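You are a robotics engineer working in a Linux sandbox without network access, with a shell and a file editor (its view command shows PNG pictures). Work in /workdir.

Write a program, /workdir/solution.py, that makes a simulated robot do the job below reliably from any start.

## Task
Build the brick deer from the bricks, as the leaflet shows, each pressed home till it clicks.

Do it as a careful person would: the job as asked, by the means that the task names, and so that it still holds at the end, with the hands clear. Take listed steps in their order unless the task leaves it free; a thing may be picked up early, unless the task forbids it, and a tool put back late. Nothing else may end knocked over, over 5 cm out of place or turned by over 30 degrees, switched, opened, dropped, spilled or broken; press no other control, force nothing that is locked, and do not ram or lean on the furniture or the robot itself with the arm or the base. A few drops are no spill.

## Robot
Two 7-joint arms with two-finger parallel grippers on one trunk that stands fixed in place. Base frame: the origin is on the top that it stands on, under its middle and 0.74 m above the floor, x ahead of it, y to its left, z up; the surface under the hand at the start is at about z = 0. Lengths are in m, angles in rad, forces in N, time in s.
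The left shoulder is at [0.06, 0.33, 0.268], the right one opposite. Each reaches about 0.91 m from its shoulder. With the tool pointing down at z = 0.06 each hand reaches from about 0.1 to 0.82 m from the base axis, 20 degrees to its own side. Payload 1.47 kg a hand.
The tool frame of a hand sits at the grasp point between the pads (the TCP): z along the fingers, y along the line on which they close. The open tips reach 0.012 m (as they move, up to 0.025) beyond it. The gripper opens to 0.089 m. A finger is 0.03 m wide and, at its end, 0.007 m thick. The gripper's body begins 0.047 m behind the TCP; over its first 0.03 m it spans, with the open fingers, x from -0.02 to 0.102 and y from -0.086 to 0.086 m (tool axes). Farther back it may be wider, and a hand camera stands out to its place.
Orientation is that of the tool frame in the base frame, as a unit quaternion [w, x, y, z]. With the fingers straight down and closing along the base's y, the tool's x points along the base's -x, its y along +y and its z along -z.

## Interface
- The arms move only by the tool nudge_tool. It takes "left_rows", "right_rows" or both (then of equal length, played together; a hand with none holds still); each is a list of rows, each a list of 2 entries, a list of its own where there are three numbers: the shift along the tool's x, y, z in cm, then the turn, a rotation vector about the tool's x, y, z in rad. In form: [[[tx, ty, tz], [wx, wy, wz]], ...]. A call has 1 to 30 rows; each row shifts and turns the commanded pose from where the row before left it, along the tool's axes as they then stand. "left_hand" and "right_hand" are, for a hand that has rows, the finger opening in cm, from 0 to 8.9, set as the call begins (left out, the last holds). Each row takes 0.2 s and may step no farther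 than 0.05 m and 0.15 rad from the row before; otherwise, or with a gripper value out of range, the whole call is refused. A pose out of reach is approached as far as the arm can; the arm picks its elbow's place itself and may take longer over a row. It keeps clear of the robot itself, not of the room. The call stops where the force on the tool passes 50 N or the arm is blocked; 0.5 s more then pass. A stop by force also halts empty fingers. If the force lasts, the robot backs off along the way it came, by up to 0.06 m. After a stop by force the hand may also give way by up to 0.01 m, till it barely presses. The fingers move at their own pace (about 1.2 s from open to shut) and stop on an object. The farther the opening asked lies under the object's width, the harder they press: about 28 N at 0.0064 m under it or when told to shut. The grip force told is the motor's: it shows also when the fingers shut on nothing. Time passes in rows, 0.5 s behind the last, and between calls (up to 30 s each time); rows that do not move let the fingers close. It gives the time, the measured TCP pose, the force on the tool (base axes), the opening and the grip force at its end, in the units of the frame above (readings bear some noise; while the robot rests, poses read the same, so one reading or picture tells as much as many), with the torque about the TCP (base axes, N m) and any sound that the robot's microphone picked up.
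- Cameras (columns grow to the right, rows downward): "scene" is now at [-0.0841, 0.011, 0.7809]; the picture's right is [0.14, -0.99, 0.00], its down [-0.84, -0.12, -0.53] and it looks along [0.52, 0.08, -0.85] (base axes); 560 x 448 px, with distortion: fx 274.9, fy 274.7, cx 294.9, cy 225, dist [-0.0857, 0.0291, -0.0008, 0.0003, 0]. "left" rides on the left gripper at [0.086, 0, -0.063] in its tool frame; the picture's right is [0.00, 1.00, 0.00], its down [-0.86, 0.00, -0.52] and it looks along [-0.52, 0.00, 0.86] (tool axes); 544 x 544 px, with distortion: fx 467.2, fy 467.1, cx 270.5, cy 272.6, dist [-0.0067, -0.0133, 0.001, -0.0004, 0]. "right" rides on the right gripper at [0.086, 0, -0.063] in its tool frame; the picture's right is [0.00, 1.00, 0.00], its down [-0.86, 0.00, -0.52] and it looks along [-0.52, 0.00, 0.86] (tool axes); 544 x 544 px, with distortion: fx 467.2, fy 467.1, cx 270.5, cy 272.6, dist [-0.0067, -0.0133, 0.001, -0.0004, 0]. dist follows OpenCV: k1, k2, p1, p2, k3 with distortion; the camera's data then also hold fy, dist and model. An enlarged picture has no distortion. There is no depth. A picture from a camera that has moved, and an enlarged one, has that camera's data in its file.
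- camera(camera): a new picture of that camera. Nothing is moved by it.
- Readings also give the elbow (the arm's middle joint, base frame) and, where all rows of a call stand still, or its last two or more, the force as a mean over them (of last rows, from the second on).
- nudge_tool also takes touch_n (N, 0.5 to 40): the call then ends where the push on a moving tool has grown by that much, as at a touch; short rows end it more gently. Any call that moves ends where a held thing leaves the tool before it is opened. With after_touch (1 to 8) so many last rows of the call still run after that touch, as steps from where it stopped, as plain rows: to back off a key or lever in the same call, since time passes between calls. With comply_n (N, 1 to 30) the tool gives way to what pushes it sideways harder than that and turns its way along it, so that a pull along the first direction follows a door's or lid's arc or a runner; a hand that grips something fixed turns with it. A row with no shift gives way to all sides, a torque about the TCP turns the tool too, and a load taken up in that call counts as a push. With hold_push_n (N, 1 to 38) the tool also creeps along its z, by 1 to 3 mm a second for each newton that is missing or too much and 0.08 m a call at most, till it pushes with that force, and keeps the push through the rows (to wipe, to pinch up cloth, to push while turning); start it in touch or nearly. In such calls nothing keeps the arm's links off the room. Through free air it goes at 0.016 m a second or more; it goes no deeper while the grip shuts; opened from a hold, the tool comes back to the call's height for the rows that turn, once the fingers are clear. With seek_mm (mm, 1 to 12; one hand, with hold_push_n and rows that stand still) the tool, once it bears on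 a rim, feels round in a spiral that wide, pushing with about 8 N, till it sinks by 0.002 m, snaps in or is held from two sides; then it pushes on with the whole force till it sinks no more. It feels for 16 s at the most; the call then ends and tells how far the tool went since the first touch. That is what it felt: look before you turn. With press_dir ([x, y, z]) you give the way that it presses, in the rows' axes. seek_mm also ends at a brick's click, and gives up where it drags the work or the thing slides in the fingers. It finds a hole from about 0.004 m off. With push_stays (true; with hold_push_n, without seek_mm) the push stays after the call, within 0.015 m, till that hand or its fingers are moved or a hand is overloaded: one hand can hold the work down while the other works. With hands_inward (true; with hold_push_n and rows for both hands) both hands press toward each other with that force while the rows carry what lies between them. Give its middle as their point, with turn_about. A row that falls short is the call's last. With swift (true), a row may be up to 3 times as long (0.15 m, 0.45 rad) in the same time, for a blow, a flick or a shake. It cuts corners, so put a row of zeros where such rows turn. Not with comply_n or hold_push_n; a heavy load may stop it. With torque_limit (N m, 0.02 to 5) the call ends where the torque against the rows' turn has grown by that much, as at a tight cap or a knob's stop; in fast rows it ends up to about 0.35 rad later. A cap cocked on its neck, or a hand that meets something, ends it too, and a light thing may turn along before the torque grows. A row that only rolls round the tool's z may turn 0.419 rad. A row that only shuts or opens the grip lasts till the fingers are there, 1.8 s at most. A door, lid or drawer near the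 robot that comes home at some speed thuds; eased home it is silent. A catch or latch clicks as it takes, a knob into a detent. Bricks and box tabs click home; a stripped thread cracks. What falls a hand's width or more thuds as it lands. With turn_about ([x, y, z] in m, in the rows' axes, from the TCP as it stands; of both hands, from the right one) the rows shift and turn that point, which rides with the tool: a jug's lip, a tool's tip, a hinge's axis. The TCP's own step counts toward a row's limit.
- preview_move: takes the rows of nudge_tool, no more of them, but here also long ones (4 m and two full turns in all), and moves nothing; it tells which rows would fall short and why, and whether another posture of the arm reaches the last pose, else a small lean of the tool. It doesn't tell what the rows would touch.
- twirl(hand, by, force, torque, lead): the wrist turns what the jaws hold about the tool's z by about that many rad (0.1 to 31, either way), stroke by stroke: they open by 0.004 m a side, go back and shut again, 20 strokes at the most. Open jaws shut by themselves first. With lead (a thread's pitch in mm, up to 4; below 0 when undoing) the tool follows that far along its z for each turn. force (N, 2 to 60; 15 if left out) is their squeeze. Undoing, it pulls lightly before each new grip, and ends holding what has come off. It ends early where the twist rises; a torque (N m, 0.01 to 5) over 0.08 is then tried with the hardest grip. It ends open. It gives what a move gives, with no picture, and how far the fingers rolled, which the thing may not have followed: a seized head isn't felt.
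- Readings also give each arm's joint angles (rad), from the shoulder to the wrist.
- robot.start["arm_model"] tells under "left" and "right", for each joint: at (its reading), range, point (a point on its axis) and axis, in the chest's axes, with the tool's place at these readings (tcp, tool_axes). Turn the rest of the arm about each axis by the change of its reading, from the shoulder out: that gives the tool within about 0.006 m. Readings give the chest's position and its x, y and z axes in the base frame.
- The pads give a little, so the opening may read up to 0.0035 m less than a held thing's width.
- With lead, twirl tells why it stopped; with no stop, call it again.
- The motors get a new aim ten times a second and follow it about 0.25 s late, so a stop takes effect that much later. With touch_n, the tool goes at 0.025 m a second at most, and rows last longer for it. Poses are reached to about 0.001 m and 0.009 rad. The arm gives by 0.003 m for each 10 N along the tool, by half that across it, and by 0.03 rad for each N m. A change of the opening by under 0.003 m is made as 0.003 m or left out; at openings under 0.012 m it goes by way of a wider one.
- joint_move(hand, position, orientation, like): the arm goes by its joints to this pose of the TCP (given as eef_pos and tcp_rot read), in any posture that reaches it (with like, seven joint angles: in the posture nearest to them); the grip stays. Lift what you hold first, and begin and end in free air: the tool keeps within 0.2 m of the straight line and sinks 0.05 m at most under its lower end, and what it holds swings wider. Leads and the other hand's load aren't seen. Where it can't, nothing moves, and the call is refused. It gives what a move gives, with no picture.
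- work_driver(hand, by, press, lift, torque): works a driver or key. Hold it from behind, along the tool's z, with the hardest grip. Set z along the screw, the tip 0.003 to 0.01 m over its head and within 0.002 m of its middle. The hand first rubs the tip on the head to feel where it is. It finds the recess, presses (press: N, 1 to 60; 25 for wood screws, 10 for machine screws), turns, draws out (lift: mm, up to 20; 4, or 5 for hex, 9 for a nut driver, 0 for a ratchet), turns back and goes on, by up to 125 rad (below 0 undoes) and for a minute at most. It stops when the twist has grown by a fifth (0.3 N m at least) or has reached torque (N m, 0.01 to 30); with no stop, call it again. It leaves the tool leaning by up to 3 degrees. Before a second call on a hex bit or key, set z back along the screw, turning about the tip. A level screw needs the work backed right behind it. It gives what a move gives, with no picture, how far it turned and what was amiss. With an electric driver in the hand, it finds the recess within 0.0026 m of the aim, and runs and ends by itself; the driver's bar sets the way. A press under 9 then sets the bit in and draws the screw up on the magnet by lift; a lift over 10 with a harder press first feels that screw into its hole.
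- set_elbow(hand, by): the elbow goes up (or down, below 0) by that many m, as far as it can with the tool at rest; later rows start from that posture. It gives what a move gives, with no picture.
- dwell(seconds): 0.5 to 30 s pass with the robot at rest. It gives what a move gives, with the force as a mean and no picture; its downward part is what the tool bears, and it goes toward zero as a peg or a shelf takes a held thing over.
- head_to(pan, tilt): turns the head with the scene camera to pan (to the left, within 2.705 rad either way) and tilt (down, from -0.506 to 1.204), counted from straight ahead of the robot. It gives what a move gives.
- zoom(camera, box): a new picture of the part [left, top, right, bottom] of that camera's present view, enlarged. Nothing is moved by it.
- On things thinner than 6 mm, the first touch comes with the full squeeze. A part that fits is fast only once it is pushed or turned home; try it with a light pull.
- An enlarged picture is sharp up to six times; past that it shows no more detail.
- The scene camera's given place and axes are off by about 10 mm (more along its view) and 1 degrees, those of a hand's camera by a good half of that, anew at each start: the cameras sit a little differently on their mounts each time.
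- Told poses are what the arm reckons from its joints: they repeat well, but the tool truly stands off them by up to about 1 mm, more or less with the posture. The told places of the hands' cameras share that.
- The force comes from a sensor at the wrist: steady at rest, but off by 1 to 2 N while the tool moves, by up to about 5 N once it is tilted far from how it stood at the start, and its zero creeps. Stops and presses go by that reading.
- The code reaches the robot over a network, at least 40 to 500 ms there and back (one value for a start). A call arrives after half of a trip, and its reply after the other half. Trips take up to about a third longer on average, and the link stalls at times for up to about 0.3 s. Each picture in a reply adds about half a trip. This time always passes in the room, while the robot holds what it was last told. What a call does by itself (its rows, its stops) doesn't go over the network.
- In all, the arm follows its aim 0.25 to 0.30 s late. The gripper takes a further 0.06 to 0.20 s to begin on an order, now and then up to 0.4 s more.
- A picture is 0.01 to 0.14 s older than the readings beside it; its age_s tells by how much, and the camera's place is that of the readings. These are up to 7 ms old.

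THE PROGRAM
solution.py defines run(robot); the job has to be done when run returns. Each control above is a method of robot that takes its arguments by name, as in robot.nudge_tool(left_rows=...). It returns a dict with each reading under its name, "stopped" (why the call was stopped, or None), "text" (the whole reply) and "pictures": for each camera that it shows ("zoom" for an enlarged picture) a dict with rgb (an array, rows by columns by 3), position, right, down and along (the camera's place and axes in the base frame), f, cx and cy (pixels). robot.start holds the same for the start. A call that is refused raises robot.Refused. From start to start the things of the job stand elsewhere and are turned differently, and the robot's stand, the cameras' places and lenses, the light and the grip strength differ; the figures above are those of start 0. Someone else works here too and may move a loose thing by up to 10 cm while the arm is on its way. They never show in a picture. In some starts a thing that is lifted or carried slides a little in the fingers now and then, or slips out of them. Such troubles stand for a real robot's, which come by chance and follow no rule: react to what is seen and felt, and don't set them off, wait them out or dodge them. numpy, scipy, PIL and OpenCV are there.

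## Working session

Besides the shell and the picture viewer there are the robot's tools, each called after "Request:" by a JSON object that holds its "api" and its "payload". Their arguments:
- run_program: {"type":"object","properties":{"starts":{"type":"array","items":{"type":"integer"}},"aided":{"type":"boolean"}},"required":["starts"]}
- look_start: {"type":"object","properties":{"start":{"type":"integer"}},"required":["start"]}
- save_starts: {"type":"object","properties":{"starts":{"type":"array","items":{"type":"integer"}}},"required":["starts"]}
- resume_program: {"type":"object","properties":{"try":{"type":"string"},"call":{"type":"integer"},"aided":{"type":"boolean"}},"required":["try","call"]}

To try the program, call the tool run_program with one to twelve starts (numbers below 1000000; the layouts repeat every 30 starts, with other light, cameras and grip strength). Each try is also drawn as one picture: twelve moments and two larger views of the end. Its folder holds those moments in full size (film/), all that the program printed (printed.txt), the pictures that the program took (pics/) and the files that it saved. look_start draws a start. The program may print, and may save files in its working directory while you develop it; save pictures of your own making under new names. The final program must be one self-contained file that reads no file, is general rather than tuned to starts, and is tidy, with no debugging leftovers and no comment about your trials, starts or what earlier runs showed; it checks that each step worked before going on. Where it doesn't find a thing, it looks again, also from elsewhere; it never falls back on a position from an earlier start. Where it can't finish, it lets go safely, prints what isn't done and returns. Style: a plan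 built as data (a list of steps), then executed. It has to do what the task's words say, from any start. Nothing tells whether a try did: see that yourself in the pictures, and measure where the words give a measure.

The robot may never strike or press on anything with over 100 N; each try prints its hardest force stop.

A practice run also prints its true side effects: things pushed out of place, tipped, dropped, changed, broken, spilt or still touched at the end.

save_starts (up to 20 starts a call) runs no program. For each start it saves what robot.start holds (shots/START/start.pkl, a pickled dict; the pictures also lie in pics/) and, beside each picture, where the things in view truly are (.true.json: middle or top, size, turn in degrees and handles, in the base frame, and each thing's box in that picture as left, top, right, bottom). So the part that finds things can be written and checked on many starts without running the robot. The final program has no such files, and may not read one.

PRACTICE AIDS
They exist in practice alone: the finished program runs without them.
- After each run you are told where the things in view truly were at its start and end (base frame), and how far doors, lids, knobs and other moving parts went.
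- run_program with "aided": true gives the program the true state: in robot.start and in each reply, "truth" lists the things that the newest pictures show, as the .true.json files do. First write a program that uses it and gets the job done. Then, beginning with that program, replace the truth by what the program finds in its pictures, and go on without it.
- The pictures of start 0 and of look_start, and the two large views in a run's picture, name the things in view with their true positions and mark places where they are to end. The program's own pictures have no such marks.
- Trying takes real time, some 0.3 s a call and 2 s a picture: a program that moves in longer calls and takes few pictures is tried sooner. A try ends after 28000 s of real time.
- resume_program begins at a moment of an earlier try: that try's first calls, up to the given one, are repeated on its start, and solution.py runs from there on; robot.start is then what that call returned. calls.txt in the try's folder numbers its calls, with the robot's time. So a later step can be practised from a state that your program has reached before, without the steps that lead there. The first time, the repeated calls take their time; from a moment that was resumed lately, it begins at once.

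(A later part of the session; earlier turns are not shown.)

Request:
{"api": "run_program", "payload": {"starts": [142,143,144,145,146,147,148,149,150,151,153,154]}}

```text
start 142: the program ran to its end; ended at 1029 s after 695 calls; force stops 0; side effects: none; picture: runs/038_start142/film.png
truly, at the start (base frame, m): green base plate middle [0.355, 0.142, 0.005], turned 141.0 degrees; black two-by-two brick middle [0.365, 0.303, 0.012], turned -22.0 degrees; black two-by-two brick middle [0.483, 0.63, 0.012], turned 156.0 degrees; brown two-by-two brick middle [0.193, -0.138, 0.012], turned 61.0 degrees; brown two-by-two brick middle [0.381, 0.441, 0.012], turned 2.0 degrees; brown two-by-six brick middle [0.048, 0.122, 0.012], turned -41.0 degrees; white two-by-two sloped brick middle [0.677, 0.266, 0.012], turned 21.0 degrees; white two-by-two brick middle [0.65, 0.338, 0.012], turned 69.0 degrees; brown two-by-two brick middle [0.505, 0.205, 0.012], turned -141.0 degrees; brown two-by-three brick middle [0.481, 0.487, 0.012], turned 6.0 degrees; brown two-by-four building plate middle [0.193, 0.2, 0.005], turned 116.0 degrees; beige one-by-two brick middle [0.585, 0.518, 0.012], turned -41.0 degrees; beige one-by-four building plate middle [0.195, 0.004, 0.005], turned -82.0 degrees; beige one-by-four building plate middle [0.442, 0.384, 0.005], turned 80.0 degrees; leaflet middle [0.517, -0.033, 0.133], turned -136.0 degrees
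truly, at the end (base frame, m): green base plate middle [0.339, 0.152, 0.005], turned 141.0 degrees; black two-by-two brick middle [0.315, 0.172, 0.018], turned -129.0 degrees; black two-by-two brick middle [0.364, 0.132, 0.018], turned -39.0 degrees; brown two-by-two brick middle [0.314, 0.172, 0.095], turned 51.0 degrees; brown two-by-two brick middle [0.364, 0.132, 0.037], turned -129.0 degrees; brown two-by-six brick middle [0.339, 0.152, 0.057], turned 141.0 degrees; white two-by-two sloped brick middle [0.364, 0.132, 0.076], turned 141.0 degrees; white two-by-two brick middle [0.315, 0.172, 0.076], turned 51.0 degrees; brown two-by-two brick middle [0.315, 0.172, 0.037], turned 141.0 degrees; brown two-by-three brick middle [0.308, 0.177, 0.114], turned -39.0 degrees; brown two-by-four building plate middle [0.314, 0.172, 0.127], turned -129.0 degrees; beige one-by-two brick middle [0.33, 0.19, 0.14], turned 141.0 degrees; beige one-by-two brick middle [0.299, 0.153, 0.14], turned 141.0 degrees; beige one-by-four building plate middle [0.33, 0.19, 0.153], turned -39.0 degrees; beige one-by-four building plate middle [0.299, 0.153, 0.152], turned -39.0 degrees
The deer is built.

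start 143: the program ran to its end; ended at 1127 s after 623 calls; force stops 0; side effects: none; picture: runs/038_start143/film.png
truly, at the start (base frame, m): green base plate middle [0.282, 0.127, 0.005], turned 9.0 degrees; black two-by-two brick middle [0.663, -0.158, 0.012], turned 127.0 degrees; black two-by-two brick middle [0.133, -0.135, 0.012], turned -98.0 degrees; brown two-by-two brick middle [0.619, 0.091, 0.012], turned -121.0 degrees; brown two-by-two brick middle [0.325, -0.052, 0.012], turned -125.0 degrees; brown two-by-six brick middle [0.741, -0.038, 0.012], turned -131.0 degrees; white two-by-two sloped brick middle [0.085, 0.172, 0.012], turned -178.0 degrees; white two-by-two brick middle [0.388, -0.153, 0.012], turned 29.0 degrees; brown two-by-two brick middle [0.145, 0.103, 0.012], turned 58.0 degrees; brown two-by-three brick middle [0.501, -0.01, 0.012], turned 165.0 degrees; brown two-by-four building plate middle [0.523, 0.124, 0.005], turned -73.0 degrees; beige one-by-two brick middle [0.223, -0.037, 0.012], turned 48.0 degrees; beige one-by-two brick middle [0.634, -0.025, 0.012], turned 120.0 degrees; beige one-by-four building plate middle [0.424, 0.095, 0.005], turned 93.0 degrees; beige one-by-four building plate middle [0.122, -0.068, 0.005], turned -96.0 degrees; leaflet middle [0.451, 0.335, 0.133], turned 0.0 degrees
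truly, at the end (base frame, m): green base plate middle [0.278, 0.116, 0.005], turned 8.0 degrees; black two-by-two brick middle [0.247, 0.112, 0.018], turned -82.0 degrees; black two-by-two brick middle [0.31, 0.121, 0.018], turned -82.0 degrees; brown two-by-two brick middle [0.31, 0.12, 0.095], turned -172.0 degrees; brown two-by-two brick middle [0.247, 0.112, 0.037], turned 8.0 degrees; brown two-by-six brick middle [0.278, 0.116, 0.057], turned 8.0 degrees; white two-by-two sloped brick middle [0.247, 0.112, 0.076], turned 8.0 degrees; white two-by-two brick middle [0.31, 0.121, 0.076], turned 98.0 degrees; brown two-by-two brick middle [0.31, 0.121, 0.037], turned 8.0 degrees; brown two-by-three brick middle [0.318, 0.122, 0.114], turned 8.0 degrees; brown two-by-four building plate middle [0.31, 0.12, 0.127], turned -82.0 degrees; beige one-by-two brick middle [0.314, 0.097, 0.14], turned -172.0 degrees; beige one-by-two brick middle [0.307, 0.144, 0.14], turned -172.0 degrees; beige one-by-four building plate middle [0.314, 0.097, 0.153], turned -172.0 degrees; beige one-by-four building plate middle [0.307, 0.144, 0.153], turned -172.0 degrees
body: the brown 2x6 is not where it was
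The deer is built.

start 144: the program ran to its end; ended at 1001 s after 632 calls; force stops 0; side effects: none; picture: runs/038_start144/film.png
truly, at the start (base frame, m): green base plate middle [0.497, -0.083, 0.005], turned 2.0 degrees; black two-by-two brick middle [0.309, -0.055, 0.012], turned -51.0 degrees; black two-by-two brick middle [0.402, 0.158, 0.012], turned 58.0 degrees; brown two-by-two brick middle [0.507, 0.105, 0.012], turned -4.0 degrees; brown two-by-two brick middle [0.724, 0.28, 0.012], turned 35.0 degrees; brown two-by-six brick middle [0.216, 0.178, 0.012], turned 91.0 degrees; white two-by-two sloped brick middle [0.816, -0.081, 0.012], turned 41.0 degrees; white two-by-two brick middle [0.668, -0.147, 0.012], turned -14.0 degrees; brown two-by-two brick middle [0.723, 0.173, 0.012], turned -116.0 degrees; brown two-by-three brick middle [0.733, -0.004, 0.012], turned 78.0 degrees; brown two-by-four building plate middle [0.321, 0.142, 0.005], turned 132.0 degrees; beige one-by-two brick middle [0.644, -0.211, 0.012], turned 50.0 degrees; beige one-by-two brick middle [0.12, 0.077, 0.012], turned -133.0 degrees; beige one-by-four building plate middle [0.439, 0.052, 0.005], turned -8.0 degrees; beige one-by-four building plate middle [0.609, 0.005, 0.005], turned -26.0 degrees; leaflet middle [0.547, -0.353, 0.133], turned -178.0 degrees
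truly, at the end (base frame, m): green base plate middle [0.484, -0.084, 0.005], turned 2.0 degrees; black two-by-two brick middle [0.452, -0.086, 0.018], turned -88.0 degrees; black two-by-two brick middle [0.516, -0.083, 0.018], turned 2.0 degrees; brown two-by-two brick middle [0.452, -0.086, 0.037], turned -178.0 degrees; brown two-by-two brick middle [0.516, -0.083, 0.095], turned 92.0 degrees; brown two-by-six brick middle [0.484, -0.084, 0.057], turned 2.0 degrees; white two-by-two sloped brick middle [0.452, -0.086, 0.076], turned 2.0 degrees; white two-by-two brick middle [0.516, -0.083, 0.076], turned -88.0 degrees; brown two-by-two brick middle [0.516, -0.083, 0.037], turned 92.0 degrees; brown two-by-three brick middle [0.524, -0.082, 0.114], turned -178.0 degrees; brown two-by-four building plate middle [0.516, -0.083, 0.127], turned 92.0 degrees; beige one-by-two brick middle [0.517, -0.107, 0.14], turned 2.0 degrees; beige one-by-two brick middle [0.515, -0.059, 0.14], turned -177.0 degrees; beige one-by-four building plate middle [0.517, -0.106, 0.153], turned 3.0 degrees; beige one-by-four building plate middle [0.515, -0.059, 0.152], turned -177.0 degrees
tail: the white slope is not where it was
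tail: the white slope is not where it was
head: the brown 2x3 is not where it was
The deer is built.

start 145: the program ran to its end; ended at 1158 s after 722 calls; force stops 0; side effects: none; picture: runs/038_start145/film.png
truly, at the start (base frame, m): green base plate middle [0.245, -0.048, 0.005], turned -87.0 degrees; black two-by-two brick middle [0.314, -0.203, 0.012], turned -99.0 degrees; black two-by-two brick middle [0.455, 0.302, 0.012], turned -166.0 degrees; brown two-by-two brick middle [0.415, -0.155, 0.012], turned -82.0 degrees; brown two-by-two brick middle [0.286, 0.314, 0.012], turned -147.0 degrees; brown two-by-six brick middle [0.379, -0.371, 0.012], turned 116.0 degrees; white two-by-two sloped brick middle [0.35, 0.042, 0.012], turned -95.0 degrees; white two-by-two brick middle [0.249, 0.257, 0.012], turned 164.0 degrees; brown two-by-two brick middle [0.304, 0.101, 0.012], turned 85.0 degrees; brown two-by-three brick middle [0.455, 0.077, 0.012], turned -47.0 degrees; brown two-by-four building plate middle [0.34, -0.066, 0.005], turned -65.0 degrees; beige one-by-two brick middle [0.409, -0.008, 0.012], turned 107.0 degrees; beige one-by-two brick middle [0.233, 0.066, 0.012], turned -157.0 degrees; beige one-by-four building plate middle [0.134, -0.078, 0.005], turned 43.0 degrees; beige one-by-four building plate middle [0.475, 0.391, 0.005], turned 10.0 degrees; leaflet middle [0.663, 0.024, 0.133], turned -90.0 degrees
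truly, at the end (base frame, m): green base plate middle [0.237, -0.042, 0.005], turned -86.0 degrees; black two-by-two brick middle [0.239, -0.074, 0.018], turned -86.0 degrees; black two-by-two brick middle [0.234, -0.01, 0.018], turned 94.0 degrees; brown two-by-two brick middle [0.239, -0.074, 0.037], turned -86.0 degrees; brown two-by-two brick middle [0.234, -0.01, 0.095], turned 94.0 degrees; brown two-by-six brick middle [0.236, -0.042, 0.057], turned 94.0 degrees; white two-by-two sloped brick middle [0.239, -0.074, 0.076], turned 94.0 degrees; white two-by-two brick middle [0.234, -0.01, 0.076], turned -176.0 degrees; brown two-by-two brick middle [0.234, -0.01, 0.037], turned 94.0 degrees; brown two-by-three brick middle [0.233, -0.002, 0.114], turned -86.0 degrees; brown two-by-four building plate middle [0.234, -0.01, 0.127], turned -176.0 degrees; beige one-by-two brick middle [0.257, -0.008, 0.14], turned 94.0 degrees; beige one-by-two brick middle [0.21, -0.012, 0.14], turned -86.0 degrees; beige one-by-four building plate middle [0.21, -0.012, 0.153], turned 94.0 degrees; beige one-by-four building plate middle [0.257, -0.008, 0.153], turned -86.0 degrees
chest: the right arm was stopped: stopped (right hand): the held thing left the tool; the commanded pose is now the measured one
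left antler's top: no hand can reach a beige 1x4 plate
left antler's top: no hand can reach a beige 1x4 plate
left antler's top: no hand can reach a beige 1x4 plate
left antler's top: no hand can reach a beige 1x4 plate
left antler's top: no hand can reach a beige 1x4 plate
The deer is built.

start 146: the program ran to its end; ended at 1020 s after 664 calls; force stops 0; side effects: none; picture: runs/038_start146/film.png
truly, at the start (base frame, m): green base plate middle [0.417, 0.1, 0.005], turned 97.0 degrees; black two-by-two brick middle [0.559, -0.193, 0.012], turned -69.0 degrees; black two-by-two brick middle [0.371, -0.094, 0.012], turned -126.0 degrees; brown two-by-two brick middle [0.529, 0.086, 0.012], turned 176.0 degrees; brown two-by-two brick middle [0.186, 0.074, 0.012], turned -26.0 degrees; brown two-by-six brick middle [0.695, 0.006, 0.012], turned -144.0 degrees; white two-by-two sloped brick middle [0.451, -0.064, 0.012], turned 42.0 degrees; white two-by-two brick middle [0.276, 0.177, 0.012], turned 150.0 degrees; brown two-by-two brick middle [0.225, -0.176, 0.012], turned -37.0 degrees; brown two-by-three brick middle [0.307, 0.043, 0.012], turned -66.0 degrees; brown two-by-four building plate middle [0.755, -0.121, 0.005], turned 96.0 degrees; beige one-by-two brick middle [0.142, -0.118, 0.012], turned 86.0 degrees; beige one-by-two brick middle [0.352, -0.192, 0.012], turned -143.0 degrees; beige one-by-four building plate middle [0.627, 0.102, 0.005], turned 103.0 degrees; beige one-by-four building plate middle [0.121, -0.028, 0.005], turned 30.0 degrees; leaflet middle [0.426, 0.352, 0.133], turned -1.0 degrees
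truly, at the end (base frame, m): green base plate middle [0.406, 0.102, 0.005], turned 99.0 degrees; black two-by-two brick middle [0.401, 0.134, 0.018], turned -81.0 degrees; black two-by-two brick middle [0.411, 0.071, 0.018], turned -171.0 degrees; brown two-by-two brick middle [0.411, 0.071, 0.037], turned -171.0 degrees; brown two-by-two brick middle [0.401, 0.134, 0.037], turned 9.0 degrees; brown two-by-six brick middle [0.405, 0.102, 0.057], turned 99.0 degrees; white two-by-two sloped brick middle [0.41, 0.07, 0.076], turned 99.0 degrees; white two-by-two brick middle [0.4, 0.134, 0.076], turned 99.0 degrees; brown two-by-two brick middle [0.4, 0.134, 0.095], turned -171.0 degrees; brown two-by-three brick middle [0.399, 0.142, 0.114], turned -81.0 degrees; brown two-by-four building plate middle [0.4, 0.134, 0.127], turned -171.0 degrees; beige one-by-two brick middle [0.423, 0.137, 0.14], turned 99.0 degrees; beige one-by-two brick middle [0.376, 0.13, 0.14], turned 99.0 degrees; beige one-by-four building plate middle [0.423, 0.137, 0.153], turned 99.0 degrees; beige one-by-four building plate middle [0.376, 0.13, 0.153], turned 99.0 degrees
hind leg: the brown 2x2 is not where it was
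left antler's top: the beige 1x4 plate is not where it was
left antler's top: the beige 1x4 plate is not where it was
The deer is built.

start 147: the program ran to its end; ended at 1114 s after 674 calls; force stops 0; side effects: none; picture: runs/038_start147/film.png
truly, at the start (base frame, m): green base plate middle [0.208, -0.011, 0.005], turned 87.0 degrees; black two-by-two brick middle [0.241, -0.139, 0.012], turned -8.0 degrees; black two-by-two brick middle [0.34, 0.09, 0.012], turned 131.0 degrees; brown two-by-two brick middle [0.389, -0.189, 0.012], turned 101.0 degrees; brown two-by-two brick middle [0.454, 0.282, 0.012], turned 176.0 degrees; brown two-by-six brick middle [0.244, -0.343, 0.012], turned 1.0 degrees; white two-by-two sloped brick middle [0.25, 0.176, 0.012], turned -40.0 degrees; white two-by-two brick middle [0.487, 0.013, 0.012], turned 78.0 degrees; brown two-by-two brick middle [0.452, 0.106, 0.012], turned 37.0 degrees; brown two-by-three brick middle [0.141, 0.175, 0.012], turned 161.0 degrees; brown two-by-four building plate middle [0.275, -0.252, 0.005], turned -116.0 degrees; beige one-by-two brick middle [0.345, 0.261, 0.012], turned 39.0 degrees; beige one-by-two brick middle [0.097, -0.108, 0.012], turned 92.0 degrees; beige one-by-four building plate middle [0.432, -0.122, 0.005], turned 27.0 degrees; beige one-by-four building plate middle [0.407, -0.036, 0.005], turned 164.0 degrees; leaflet middle [0.645, -0.032, 0.133], turned -86.0 degrees
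truly, at the end (base frame, m): green base plate middle [0.199, -0.017, 0.005], turned 88.0 degrees; black two-by-two brick middle [0.198, -0.049, 0.018], turned -92.0 degrees; black two-by-two brick middle [0.201, 0.015, 0.018], turned 178.0 degrees; brown two-by-two brick middle [0.198, -0.049, 0.037], turned 178.0 degrees; brown two-by-two brick middle [0.2, 0.015, 0.095], turned 88.0 degrees; brown two-by-six brick middle [0.199, -0.017, 0.057], turned -92.0 degrees; white two-by-two sloped brick middle [0.198, -0.049, 0.076], turned 88.0 degrees; white two-by-two brick middle [0.201, 0.015, 0.076], turned -2.0 degrees; brown two-by-two brick middle [0.201, 0.015, 0.037], turned -2.0 degrees; brown two-by-three brick middle [0.201, 0.023, 0.114], turned -92.0 degrees; brown two-by-four building plate middle [0.2, 0.015, 0.127], turned 178.0 degrees; beige one-by-two brick middle [0.224, 0.014, 0.14], turned 88.0 degrees; beige one-by-two brick middle [0.176, 0.016, 0.14], turned -92.0 degrees; beige one-by-four building plate middle [0.176, 0.016, 0.153], turned 87.0 degrees; beige one-by-four building plate middle [0.224, 0.014, 0.153], turned -92.0 degrees
head: the brown 2x3 is not where it was
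The deer is built.

start 148: the program ran to its end; ended at 1086 s after 631 calls; force stops 0; side effects: none; picture: runs/038_start148/film.png
truly, at the start (base frame, m): green base plate middle [0.39, 0.136, 0.005], turned -160.0 degrees; black two-by-two brick middle [0.451, -0.162, 0.012], turned 117.0 degrees; black two-by-two brick middle [0.849, -0.053, 0.012], turned 129.0 degrees; brown two-by-two brick middle [0.277, 0.014, 0.012], turned 30.0 degrees; brown two-by-two brick middle [0.578, 0.019, 0.012], turned 41.0 degrees; brown two-by-six brick middle [0.13, 0.152, 0.012], turned -154.0 degrees; white two-by-two sloped brick middle [0.857, 0.019, 0.012], turned -137.0 degrees; white two-by-two brick middle [0.855, -0.2, 0.012], turned -143.0 degrees; brown two-by-two brick middle [0.702, -0.148, 0.012], turned 171.0 degrees; brown two-by-three brick middle [0.591, -0.136, 0.012], turned 83.0 degrees; brown two-by-four building plate middle [0.363, -0.07, 0.005], turned -15.0 degrees; beige one-by-two brick middle [0.648, 0.153, 0.012], turned -13.0 degrees; beige one-by-two brick middle [0.275, -0.052, 0.012], turned 149.0 degrees; beige one-by-four building plate middle [0.32, -0.137, 0.005], turned -149.0 degrees; beige one-by-four building plate middle [0.468, -0.092, 0.005], turned 2.0 degrees; leaflet middle [0.406, -0.364, 0.133], turned -180.0 degrees
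truly, at the end (base frame, m): green base plate middle [0.379, 0.128, 0.005], turned -159.0 degrees; black two-by-two brick middle [0.349, 0.117, 0.018], turned 110.0 degrees; black two-by-two brick middle [0.409, 0.139, 0.018], turned -159.0 degrees; brown two-by-two brick middle [0.349, 0.117, 0.037], turned 21.0 degrees; brown two-by-two brick middle [0.409, 0.14, 0.037], turned -159.0 degrees; brown two-by-six brick middle [0.379, 0.128, 0.057], turned 21.0 degrees; white two-by-two sloped brick middle [0.349, 0.117, 0.076], turned 21.0 degrees; white two-by-two brick middle [0.409, 0.14, 0.076], turned 110.0 degrees; brown two-by-two brick middle [0.409, 0.14, 0.095], turned -70.0 degrees; brown two-by-three brick middle [0.417, 0.143, 0.114], turned 20.0 degrees; brown two-by-four building plate middle [0.409, 0.14, 0.127], turned -70.0 degrees; beige one-by-two brick middle [0.417, 0.117, 0.14], turned 20.0 degrees; beige one-by-two brick middle [0.401, 0.162, 0.14], turned 20.0 degrees; beige one-by-four building plate middle [0.401, 0.162, 0.153], turned -160.0 degrees; beige one-by-four building plate middle [0.417, 0.117, 0.153], turned 20.0 degrees
The deer is built.

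start 149: the program ran to its end; ended at 1136 s after 710 calls; force stops 0; side effects: none; picture: runs/038_start149/film.png
truly, at the start (base frame, m): green base plate middle [0.535, -0.137, 0.005], turned 86.0 degrees; black two-by-two brick middle [0.204, -0.055, 0.012], turned 20.0 degrees; black two-by-two brick middle [0.534, 0.025, 0.012], turned -13.0 degrees; brown two-by-two brick middle [0.355, -0.137, 0.012], turned -9.0 degrees; brown two-by-two brick middle [0.652, 0.193, 0.012], turned 72.0 degrees; brown two-by-six brick middle [0.392, 0.017, 0.012], turned -10.0 degrees; white two-by-two sloped brick middle [0.675, 0.04, 0.012], turned 74.0 degrees; white two-by-two brick middle [0.731, -0.075, 0.012], turned 117.0 degrees; brown two-by-two brick middle [0.823, 0.092, 0.012], turned 56.0 degrees; brown two-by-three brick middle [0.535, 0.122, 0.012], turned 98.0 degrees; brown two-by-four building plate middle [0.423, -0.14, 0.005], turned 129.0 degrees; beige one-by-two brick middle [0.685, -0.189, 0.012], turned -103.0 degrees; beige one-by-two brick middle [0.655, -0.044, 0.012], turned 94.0 degrees; beige one-by-four building plate middle [0.659, -0.132, 0.005], turned -18.0 degrees; beige one-by-four building plate middle [0.866, -0.093, 0.005], turned 119.0 degrees; leaflet middle [0.585, -0.359, 0.133], turned 179.0 degrees
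truly, at the end (base frame, m): green base plate middle [0.522, -0.134, 0.005], turned 86.0 degrees; black two-by-two brick middle [0.524, -0.102, 0.018], turned 176.0 degrees; black two-by-two brick middle [0.52, -0.166, 0.018], turned -94.0 degrees; brown two-by-two brick middle [0.524, -0.102, 0.095], turned -94.0 degrees; brown two-by-two brick middle [0.52, -0.166, 0.037], turned -94.0 degrees; brown two-by-six brick middle [0.522, -0.134, 0.057], turned 86.0 degrees; white two-by-two sloped brick middle [0.52, -0.166, 0.076], turned 86.0 degrees; white two-by-two brick middle [0.524, -0.102, 0.076], turned 86.0 degrees; brown two-by-two brick middle [0.524, -0.102, 0.037], turned 86.0 degrees; brown two-by-three brick middle [0.524, -0.094, 0.114], turned -94.0 degrees; brown two-by-four building plate middle [0.523, -0.102, 0.127], turned -4.0 degrees; beige one-by-two brick middle [0.547, -0.103, 0.14], turned -94.0 degrees; beige one-by-two brick middle [0.499, -0.1, 0.14], turned -94.0 degrees; beige one-by-four building plate middle [0.547, -0.103, 0.153], turned -94.0 degrees; beige one-by-four building plate middle [0.499, -0.1, 0.153], turned 86.0 degrees
front leg: the brown 2x2 is not where it was
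chest: the right arm was stopped: stopped (right hand): the held thing left the tool; the commanded pose is now the measured one
head: the brick is not in the right hand
brow: the brick is not in the left hand
The deer is built.

start 150: the program ran to its end; ended at 997 s after 661 calls; force stops 0; side effects: none; picture: runs/038_start150/film.png
truly, at the start (base frame, m): green base plate middle [0.468, 0.031, 0.005], turned 8.0 degrees; black two-by-two brick middle [0.276, 0.103, 0.012], turned -90.0 degrees; black two-by-two brick middle [0.648, 0.003, 0.012], turned 15.0 degrees; brown two-by-two brick middle [0.197, 0.099, 0.012], turned -179.0 degrees; brown two-by-two brick middle [0.838, -0.197, 0.012], turned 128.0 degrees; brown two-by-six brick middle [0.212, -0.011, 0.012], turned 40.0 degrees; white two-by-two sloped brick middle [0.635, 0.242, 0.012], turned -117.0 degrees; white two-by-two brick middle [0.675, -0.059, 0.012], turned -5.0 degrees; brown two-by-two brick middle [0.614, -0.115, 0.012], turned -20.0 degrees; brown two-by-three brick middle [0.757, -0.084, 0.012], turned -57.0 degrees; brown two-by-four building plate middle [0.5, -0.115, 0.005], turned -19.0 degrees; beige one-by-two brick middle [0.735, -0.012, 0.012], turned -51.0 degrees; beige one-by-two brick middle [0.455, 0.173, 0.012], turned 44.0 degrees; beige one-by-four building plate middle [0.403, -0.16, 0.005], turned 116.0 degrees; beige one-by-four building plate middle [0.743, 0.127, 0.005], turned -24.0 degrees; leaflet middle [0.434, -0.35, 0.133], turned 178.0 degrees
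truly, at the end (base frame, m): green base plate middle [0.456, 0.031, 0.005], turned 9.0 degrees; black two-by-two brick middle [0.488, 0.037, 0.018], turned -81.0 degrees; black two-by-two brick middle [0.425, 0.026, 0.018], turned -171.0 degrees; brown two-by-two brick middle [0.488, 0.037, 0.037], turned 99.0 degrees; brown two-by-two brick middle [0.488, 0.037, 0.095], turned 99.0 degrees; brown two-by-six brick middle [0.456, 0.031, 0.057], turned 9.0 degrees; white two-by-two sloped brick middle [0.425, 0.026, 0.076], turned 9.0 degrees; white two-by-two brick middle [0.488, 0.037, 0.076], turned -171.0 degrees; brown two-by-two brick middle [0.425, 0.026, 0.037], turned -81.0 degrees; brown two-by-three brick middle [0.496, 0.038, 0.114], turned -171.0 degrees; brown two-by-four building plate middle [0.488, 0.037, 0.127], turned -81.0 degrees; beige one-by-two brick middle [0.484, 0.061, 0.14], turned -170.0 degrees; beige one-by-two brick middle [0.492, 0.013, 0.14], turned -171.0 degrees; beige one-by-four building plate middle [0.492, 0.013, 0.153], turned -170.0 degrees; beige one-by-four building plate middle [0.484, 0.061, 0.153], turned 10.0 degrees
left antler's stem: the beige 1x2 is not where it was
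The deer is built.

start 151: the program ran to its end; ended at 1131 s after 651 calls; force stops 0; side effects: none; picture: runs/038_start151/film.png
truly, at the start (base frame, m): green base plate middle [0.673, 0.157, 0.005], turned -64.0 degrees; black two-by-two brick middle [0.33, 0.251, 0.012], turned 72.0 degrees; black two-by-two brick middle [0.797, 0.154, 0.012], turned 112.0 degrees; brown two-by-two brick middle [0.514, -0.085, 0.012], turned 27.0 degrees; brown two-by-two brick middle [0.843, -0.051, 0.012], turned 58.0 degrees; brown two-by-six brick middle [0.358, -0.061, 0.012], turned -166.0 degrees; white two-by-two sloped brick middle [0.454, -0.045, 0.012], turned -179.0 degrees; white two-by-two brick middle [0.586, -0.07, 0.012], turned 119.0 degrees; brown two-by-two brick middle [0.75, 0.014, 0.012], turned 67.0 degrees; brown two-by-three brick middle [0.653, -0.184, 0.012], turned 148.0 degrees; brown two-by-four building plate middle [0.221, -0.019, 0.005], turned -43.0 degrees; beige one-by-two brick middle [0.642, -0.067, 0.012], turned -94.0 degrees; beige one-by-two brick middle [0.612, 0.03, 0.012], turned 15.0 degrees; beige one-by-four building plate middle [0.379, 0.032, 0.005], turned -68.0 degrees; beige one-by-four building plate middle [0.715, -0.075, 0.005], turned 66.0 degrees; leaflet middle [0.63, -0.348, 0.133], turned 176.0 degrees
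truly, at the end (base frame, m): green base plate middle [0.657, 0.162, 0.005], turned -64.0 degrees; black two-by-two brick middle [0.643, 0.191, 0.018], turned 26.0 degrees; black two-by-two brick middle [0.671, 0.133, 0.018], turned 116.0 degrees; brown two-by-two brick middle [0.671, 0.133, 0.037], turned 26.0 degrees; brown two-by-two brick middle [0.643, 0.191, 0.095], turned 116.0 degrees; brown two-by-six brick middle [0.657, 0.162, 0.057], turned 116.0 degrees; white two-by-two sloped brick middle [0.671, 0.133, 0.076], turned 116.0 degrees; white two-by-two brick middle [0.643, 0.191, 0.076], turned -154.0 degrees; brown two-by-two brick middle [0.643, 0.191, 0.037], turned -154.0 degrees; brown two-by-three brick middle [0.639, 0.198, 0.114], turned -64.0 degrees; brown two-by-four building plate middle [0.642, 0.191, 0.127], turned -154.0 degrees; beige one-by-two brick middle [0.621, 0.18, 0.14], turned 115.0 degrees; beige one-by-two brick middle [0.664, 0.201, 0.14], turned 115.0 degrees; beige one-by-four building plate middle [0.664, 0.201, 0.153], turned 115.0 degrees; beige one-by-four building plate middle [0.62, 0.18, 0.153], turned 115.0 degrees
The deer is built.

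start 153: the program ran to its end; ended at 1043 s after 693 calls; force stops 0; side effects: none; picture: runs/038_start153/film.png
truly, at the start (base frame, m): green base plate middle [0.522, 0.064, 0.005], turned 95.0 degrees; black two-by-two brick middle [0.306, -0.108, 0.012], turned 91.0 degrees; black two-by-two brick middle [0.707, -0.019, 0.012], turned -150.0 degrees; brown two-by-two brick middle [0.353, 0.263, 0.012], turned -179.0 degrees; brown two-by-two brick middle [0.669, -0.088, 0.012], turned 144.0 degrees; brown two-by-six brick middle [0.12, 0.097, 0.012], turned 101.0 degrees; white two-by-two sloped brick middle [0.502, -0.127, 0.012], turned 57.0 degrees; white two-by-two brick middle [0.395, -0.178, 0.012], turned -128.0 degrees; brown two-by-two brick middle [0.694, 0.198, 0.012], turned 92.0 degrees; brown two-by-three brick middle [0.734, -0.178, 0.012], turned -4.0 degrees; brown two-by-four building plate middle [0.322, 0.071, 0.005], turned 48.0 degrees; beige one-by-two brick middle [0.808, -0.135, 0.012], turned -142.0 degrees; beige one-by-two brick middle [0.425, 0.039, 0.012], turned 155.0 degrees; beige one-by-four building plate middle [0.609, 0.154, 0.005], turned 95.0 degrees; beige one-by-four building plate middle [0.593, -0.108, 0.005], turned -62.0 degrees; leaflet middle [0.546, -0.338, 0.133], turned -179.0 degrees
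truly, at the end (base frame, m): green base plate middle [0.514, 0.064, 0.005], turned 95.0 degrees; black two-by-two brick middle [0.511, 0.096, 0.018], turned 5.0 degrees; black two-by-two brick middle [0.517, 0.032, 0.018], turned -175.0 degrees; brown two-by-two brick middle [0.511, 0.096, 0.037], turned 95.0 degrees; brown two-by-two brick middle [0.517, 0.032, 0.037], turned -175.0 degrees; brown two-by-six brick middle [0.514, 0.064, 0.057], turned -85.0 degrees; white two-by-two sloped brick middle [0.516, 0.032, 0.076], turned 95.0 degrees; white two-by-two brick middle [0.511, 0.096, 0.076], turned 95.0 degrees; brown two-by-two brick middle [0.511, 0.096, 0.095], turned 95.0 degrees; brown two-by-three brick middle [0.509, 0.104, 0.114], turned 95.0 degrees; brown two-by-four building plate middle [0.51, 0.096, 0.127], turned -175.0 degrees; beige one-by-two brick middle [0.486, 0.094, 0.139], turned -85.0 degrees; beige one-by-two brick middle [0.533, 0.098, 0.141], turned -85.0 degrees; beige one-by-four building plate middle [0.485, 0.094, 0.152], turned 95.0 degrees; beige one-by-four building plate middle [0.533, 0.098, 0.153], turned 95.0 degrees
body: the brick is not in the right hand
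The deer is built.

start 154: the program ran to its end; ended at 1025 s after 638 calls; force stops 0; side effects: none; picture: runs/038_start154/film.png
truly, at the start (base frame, m): green base plate middle [0.55, -0.066, 0.005], turned 83.0 degrees; black two-by-two brick middle [0.335, -0.007, 0.012], turned 7.0 degrees; black two-by-two brick middle [0.745, -0.203, 0.012], turned 52.0 degrees; brown two-by-two brick middle [0.32, -0.188, 0.012], turned 83.0 degrees; brown two-by-two brick middle [0.661, -0.18, 0.012], turned -133.0 degrees; brown two-by-six brick middle [0.152, -0.075, 0.012], turned -31.0 degrees; white two-by-two sloped brick middle [0.771, -0.078, 0.012], turned -33.0 degrees; white two-by-two brick middle [0.712, 0.215, 0.012], turned -167.0 degrees; brown two-by-two brick middle [0.737, 0.0, 0.012], turned 24.0 degrees; brown two-by-three brick middle [0.687, 0.118, 0.012], turned 67.0 degrees; brown two-by-four building plate middle [0.443, 0.164, 0.005], turned -2.0 degrees; beige one-by-two brick middle [0.764, 0.056, 0.012], turned -19.0 degrees; beige one-by-two brick middle [0.485, 0.063, 0.012], turned 7.0 degrees; beige one-by-four building plate middle [0.225, 0.192, 0.005], turned -84.0 degrees; beige one-by-four building plate middle [0.406, 0.113, 0.005], turned 175.0 degrees; leaflet middle [0.463, -0.34, 0.133], turned -174.0 degrees
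truly, at the end (base frame, m): green base plate middle [0.538, -0.068, 0.005], turned 84.0 degrees; black two-by-two brick middle [0.541, -0.036, 0.018], turned 84.0 degrees; black two-by-two brick middle [0.535, -0.099, 0.018], turned -6.0 degrees; brown two-by-two brick middle [0.535, -0.099, 0.037], turned 174.0 degrees; brown two-by-two brick middle [0.541, -0.036, 0.037], turned -96.0 degrees; brown two-by-six brick middle [0.538, -0.068, 0.057], turned 84.0 degrees; white two-by-two sloped brick middle [0.535, -0.099, 0.076], turned 84.0 degrees; white two-by-two brick middle [0.541, -0.036, 0.076], turned 174.0 degrees; brown two-by-two brick middle [0.541, -0.036, 0.095], turned 84.0 degrees; brown two-by-three brick middle [0.542, -0.028, 0.114], turned 84.0 degrees; brown two-by-four building plate middle [0.541, -0.036, 0.127], turned -6.0 degrees; beige one-by-two brick middle [0.517, -0.033, 0.14], turned -96.0 degrees; beige one-by-two brick middle [0.564, -0.038, 0.14], turned 84.0 degrees; beige one-by-four building plate middle [0.517, -0.033, 0.152], turned 84.0 degrees; beige one-by-four building plate middle [0.564, -0.038, 0.153], turned 84.0 degrees
The deer is built.
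```

```bash
cd /workdir && cp -r src src_038; grep -c CRASH runs/038*/log.txt | tr '\n' ' '; grep -n "STEP\|HEARD\|SETBACK\|LOST\|JAM\|confirm\|ease" runs/038_start153/log.txt | cut -c1-170 | tail -100
```

```text
runs/038_start142/log.txt:0 runs/038_start143/log.txt:0 runs/038_start144/log.txt:0 runs/038_start145/log.txt:0 runs/038_start146/log.txt:0 runs/038_start147/log.txt:0 runs/038_start148/log.txt:0 runs/038_start149/log.txt:0 runs/038_start150/log.txt:0 runs/038_start151/log.txt:0 runs/038_start153/log.txt:0 runs/038_start154/log.txt:0 2:STEP finding the base plate call 4
3:STEP calibrating the left camera call 4
11:STEP calibrating the right camera call 13
20:STEP looking at the leaflet call 24
24:STEP hind hoof call 28
36:   HEARD 45 nudge_tool stopped in row 15 (right hand): the force on the tool changed by as much as was asked; the commanded pose now lies on the row's line, as far alo
38:STEP hind hoof call 48
71:   HEARD 86 nudge_tool None ['heard: click']
73:   ease [-0.4 -0.2  0.3] 0.05 True
76:  confirm 177 0.65
77:STEP front hoof call 91
114:   HEARD 133 nudge_tool None ['heard: click']
116:   ease [ 0.3 -0.5  0.1] -0.05 True
119:  confirm 177 0.73
120:STEP hind leg call 138
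149:   HEARD 172 nudge_tool None ['heard: click']
151:   ease [-0.1 -0.4  0.6] -0.05 True
154:  confirm 177 0.9
155:STEP front leg call 177
182:   HEARD 207 nudge_tool None ['heard: click']
184:   ease [ 0.  -0.2  0.8] 0.05 True
187:  confirm 177 0.74
188:STEP body call 212
194:SETBACK the brick is not in the right hand
195:STEP body call 219
196:  LOST at [ 119.5    96.5    32.7   139.16 -113.81    0.18] 0.0
208:STEP body call 245
246:   HEARD 285 nudge_tool None ['heard: click']
248:   ease [-0.6 -0.1  1.7] -0.25 True
251:  confirm 403 0.69
252:STEP tail call 290
282:   HEARD 325 nudge_tool None ['heard: click']
284:   ease [ 0.   0.1 -1.3] 0.15 True
287:  confirm 140 0.74
288:STEP chest call 330
318:   HEARD 365 nudge_tool None ['heard: click']
320:   ease [ 0.3  0.2 -1.2] 0.25 True
323:  confirm 177 0.86
324:STEP neck call 370
352:   HEARD 401 nudge_tool None ['heard: click']
354:   ease [-0.7  0.   0.4] -0.15 True
357:  confirm 177 0.81
358:STEP head call 406
387:   HEARD 441 nudge_tool None ['heard: click']
389:   ease [0.4 0.8 0.5] 0.25 True
392:  confirm 243 0.82
393:STEP brow call 446
425:   HEARD 481 nudge_tool None ['heard: click']
427:   ease [-0.2  0.4  0.4] 0.15 True
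430:  confirm 297 0.81
431:STEP right antler's stem call 486
458:   HEARD 521 nudge_tool None ['heard: click']
460:   ease [-0.4  0.1  0.4] -0.55 True
463:  confirm 112 0.89
464:STEP left antler's stem call 526
474:STEP left antler's stem call 543
501:   HEARD 574 nudge_tool None ['heard: click']
503:   ease [-0.5  0.4  0.1] -0.35 True
506:  confirm 119 0.92
507:STEP right antler's top call 579
550:   HEARD 626 nudge_tool None ['heard: click']
552:   ease [-0.4  0.2  0.6] -0.25 True
555:  confirm 175 0.93
556:STEP left antler's top call 631
587:   ease [-0.2 -0.3  0.8] -0.05 False
592:   HEARD 685 nudge_tool None ['heard: click']
599:  confirm 197 0.69
600:STEP firming the tail call 692
601:STEP firming the left antler's top call 692
602:STEP taking the hands away call 692
```

View /workdir/runs/038_start153/film.png

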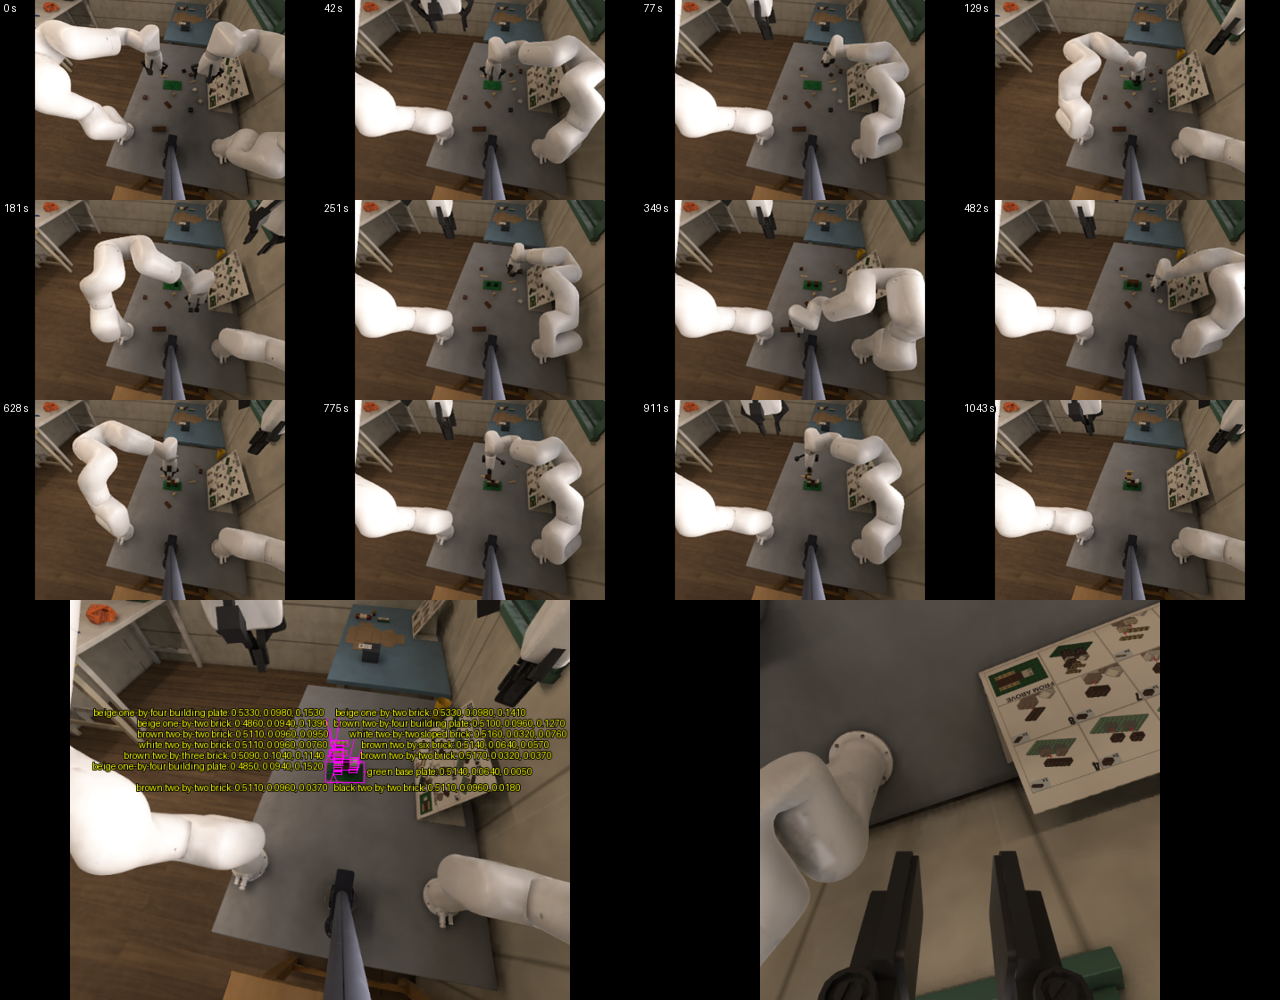

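```bash
cd /workdir && sed -n 507,602p runs/038_start153/log.txt | cut -c1-150; ls runs/038_start153/pics | tail -12; ls runs/038_start153
```

```text
STEP right antler's top call 579
 take beige 1x4 plate right [ 591.06 -110.23   -0.01    0.     -0.    117.6 ] (0, 0, -1) to None lean -0.0 0.016 0.0
  travel left 1 0.06 [0.05 0.05]
  travel right 1 0.01 [0.05 0.05]
  survey right 1 0 known 2 green 0.0
  moved by [-1.92  0.36 -0.09] from survey [ 0.3  -2.59  0.38]
  gripped 0.0156 [-0.38  0.16  0.39  0.31  0.08  0.24] [-0.4 -0.2  0.1]
  travel right 1 0.0 [0.05 0.05]
  held [-2.17  0.22  0.12 -0.01 -0.15 -0.01] 0.8
  survey right 0 1 known 1 green 0.0
  seat [-2.22  0.12 -0.78  0.28] 0.85
  held [ 0.21 -0.18 -0.22 -0.    0.07 -0.12] 0.76
  seat [-0.08 -0.11  0.29 -0.16] 0.8
  at [ 3.23 -0.55 -2.76] 0.13
  at [ 1.27 -0.   -1.26] -0.36
  at [ 0.14 -0.24 -0.06] -0.04
  touch 5.16 [0.37 2.73] [-0.7 -0.8  3.7]
  held [ 0.01  0.14  0.36 -0.01 -0.14  0.19] 0.78
  seat [0.39 0.04 0.16 0.2 ] 0.77
  settle 0.65 [ 0.78  0.33 -1.  ]
  at [-2.86  0.21  0.35] 0.36
  at [-0.57  0.61 -0.55] 0.03
  at [-0.47 -0.59  0.55] 0.03
  at [ 0.63 -0.19 -0.45] 0.03
  touch 3.95 [-0.52  0.67] [-0.3 -0.1  2.5]
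   press [-0.3 -0.1  2.5] [0. 0. 0. 0. 0. 0.] 5
   press [0.7 0.  4.7] [-0.08 -0.21  0.   -0.08  0.08  0.16] 5
  held [-0.12  0.01 -0.04 -0.01 -0.02 -0.17] 0.78
  seat [-0.33 -0.02 -0.68  0.03] 0.8
  settle 0.76 [ 0.78  0.33 -1.  ]
  at [-0.34  0.87 -0.15] -0.11
  at [-0.14 -0.13 -0.25] -0.27
  touch 3.85 [0.22 0.6 ] [ 0.3 -0.2  3.2]
   press [ 0.3 -0.2  3.2] [0. 0. 0. 0. 0. 0.] 5
   press [1.  1.3 4.4] [-0.27 -0.33  0.   -0.08  0.08 -0.16] 5
  held [ 0.1  -0.38 -0.14 -0.   -0.03  0.13] 0.78
  seat [-0.95  0.06 -0.65  0.07] 0.78
  settle 0.83 [ 0.8   0.34 -1.  ]
  at [0.33 0.21 0.65] 0.1
  at [ 0.23  0.21 -0.75] 0.1
  touch 3.15 [0.74 0.01] [-0.4 -0.5  3.2]
   press [-0.4 -0.5  3.2] [0. 0. 0. 0. 0. 0.] 10.0
   press [0.8 0.8 5.3] [-0.29 -0.13  0.5  -0.17  0.15 -0.  ] 10.0
   HEARD 626 nudge_tool None ['heard: click']
   press [1.  1.3 4.4] [-0.59 -0.14  3.2   0.01 -0.16  0.  ] 0
   ease [-0.4  0.2  0.6] -0.25 True
  survey right 0 1 known 1 green 0.0
  seat [ 0.36 -0.75 -0.57  0.03] 0.88
  confirm 175 0.93
STEP left antler's top call 631
 take beige 1x4 plate left [608.7  153.35   0.     0.01   0.    94.98] (0, 0, -1) to None lean -0.0 0.064 1.22
  travel right 1 0.0 [0.0316 0.0317]
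  travel left 1 0.02 [0.0067 0.0073]
  survey left 1 0 known 1 green 0.0
  moved by [ 0.05 -0.11 -0.01] from survey [ 0.98 -0.46 -0.36]
  gripped 0.0636 [ 0.46 -0.4   0.38 -0.23 -0.01 -0.31] [ 0.5  0.8 -0.5]
  travel left 2 0.05 [0.05 0.05]
  held [-0.84 -0.13  0.11 -0.    0.24 -0.02] 0.81
  survey left 0 0 known 0 green 0.0
  seat [ 1.5   0.2   0.53 -0.33] 0.8
  held [ 0.5   0.26 -0.3   0.01 -0.76 -0.01] 0.72
  seat [-0.04 -0.15 -0.14 -0.05] 0.86
  at [ 1.09 -3.36 -3.8 ] 0.36
  at [-0.56 -0.95 -0.5 ] -0.1
  at [-0.56  0.05 -0.6 ] -0.1
  at [0.58 0.55 0.6 ] -0.1
  touch 4.1 [0.5  2.51] [-0.3 -1.2  3.7]
  held [ 0.12 -0.4   0.36 -0.01 -0.96  0.07] 0.75
  seat [ 0.34  0.16 -0.06 -0.  ] 0.85
  settle -0.33 [ 0.58 -0.02 -1.  ]
  at [-0.46  1.87  0.35] -0.11
  at [-0.56  0.87 -0.55] -0.11
  at [-0.37  0.05  0.45] 0.47
  at [ 0.44  0.42 -0.65] -0.11
  touch 3.15 [ 0.24 -0.29] [ 0.5 -0.4  2.7]
   press [ 0.5 -0.4  2.7] [0. 0. 0. 0. 0. 0.] 10.0
   press [ 1.4 -1.4  4.6] [-0.89 -0.17  0.7  -0.12  0.11 -0.  ] 10.0
   press [ 1.5 -1.3  4.1] [-1.16 -0.39  2.6  -0.12  0.11 -0.  ] 10.0
   press [ 1.2 -2.1  5. ] [-1.26 -0.39  3.2   0.12 -0.22 -0.11] 10.0
   press [-1.7  0.7  9.2] [-1.26 -0.39  3.2   0.12 -0.22 -0.11] 10.0
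   ease [-0.2 -0.3  0.8] -0.05 False
  travel left 1 0.14 [0.05 0.05]
  survey left 0 0 known 0 green 0.0
  seat [ 1.43 -0.49  0.8  -0.23] 0.8
   press [-0.2  0.8  2.2] [0. 0. 0. 0. 0. 0.] 12
   HEARD 685 nudge_tool None ['heard: click']
   press [0.7 0.2 4.8] [ 0.19  0.11  0.4   0.01 -0.23  0.11] 12
   press [-0.4  0.7  7.9] [ 0.1   0.    0.6  -0.23 -0.01  0.11] 12
   press [ 0.2  0.1 10.1] [ 0.4   0.03  0.8  -0.11 -0.23  0.11] 12
   press [ 0.1 -1.2 11.6] [ 0.8   0.06  0.7  -0.13  0.34  0.23] 12
  survey left 0 0 known 0 green 0.0
  seat [-0.24  0.45  1.05 -0.04] 0.7
  confirm 197 0.69
STEP firming the tail call 692
STEP firming the left antler's top call 692
STEP taking the hands away call 692
702_zoom.json
702_zoom.png
703_left.json
703_left.png
705_zoom.json
705_zoom.png
713_zoom.json
713_zoom.png
733_left.json
733_left.png
749_left.json
749_left.png
calls.txt
film
film.png
log.txt
pics
printed.txt
solution.py
states.pkl
```

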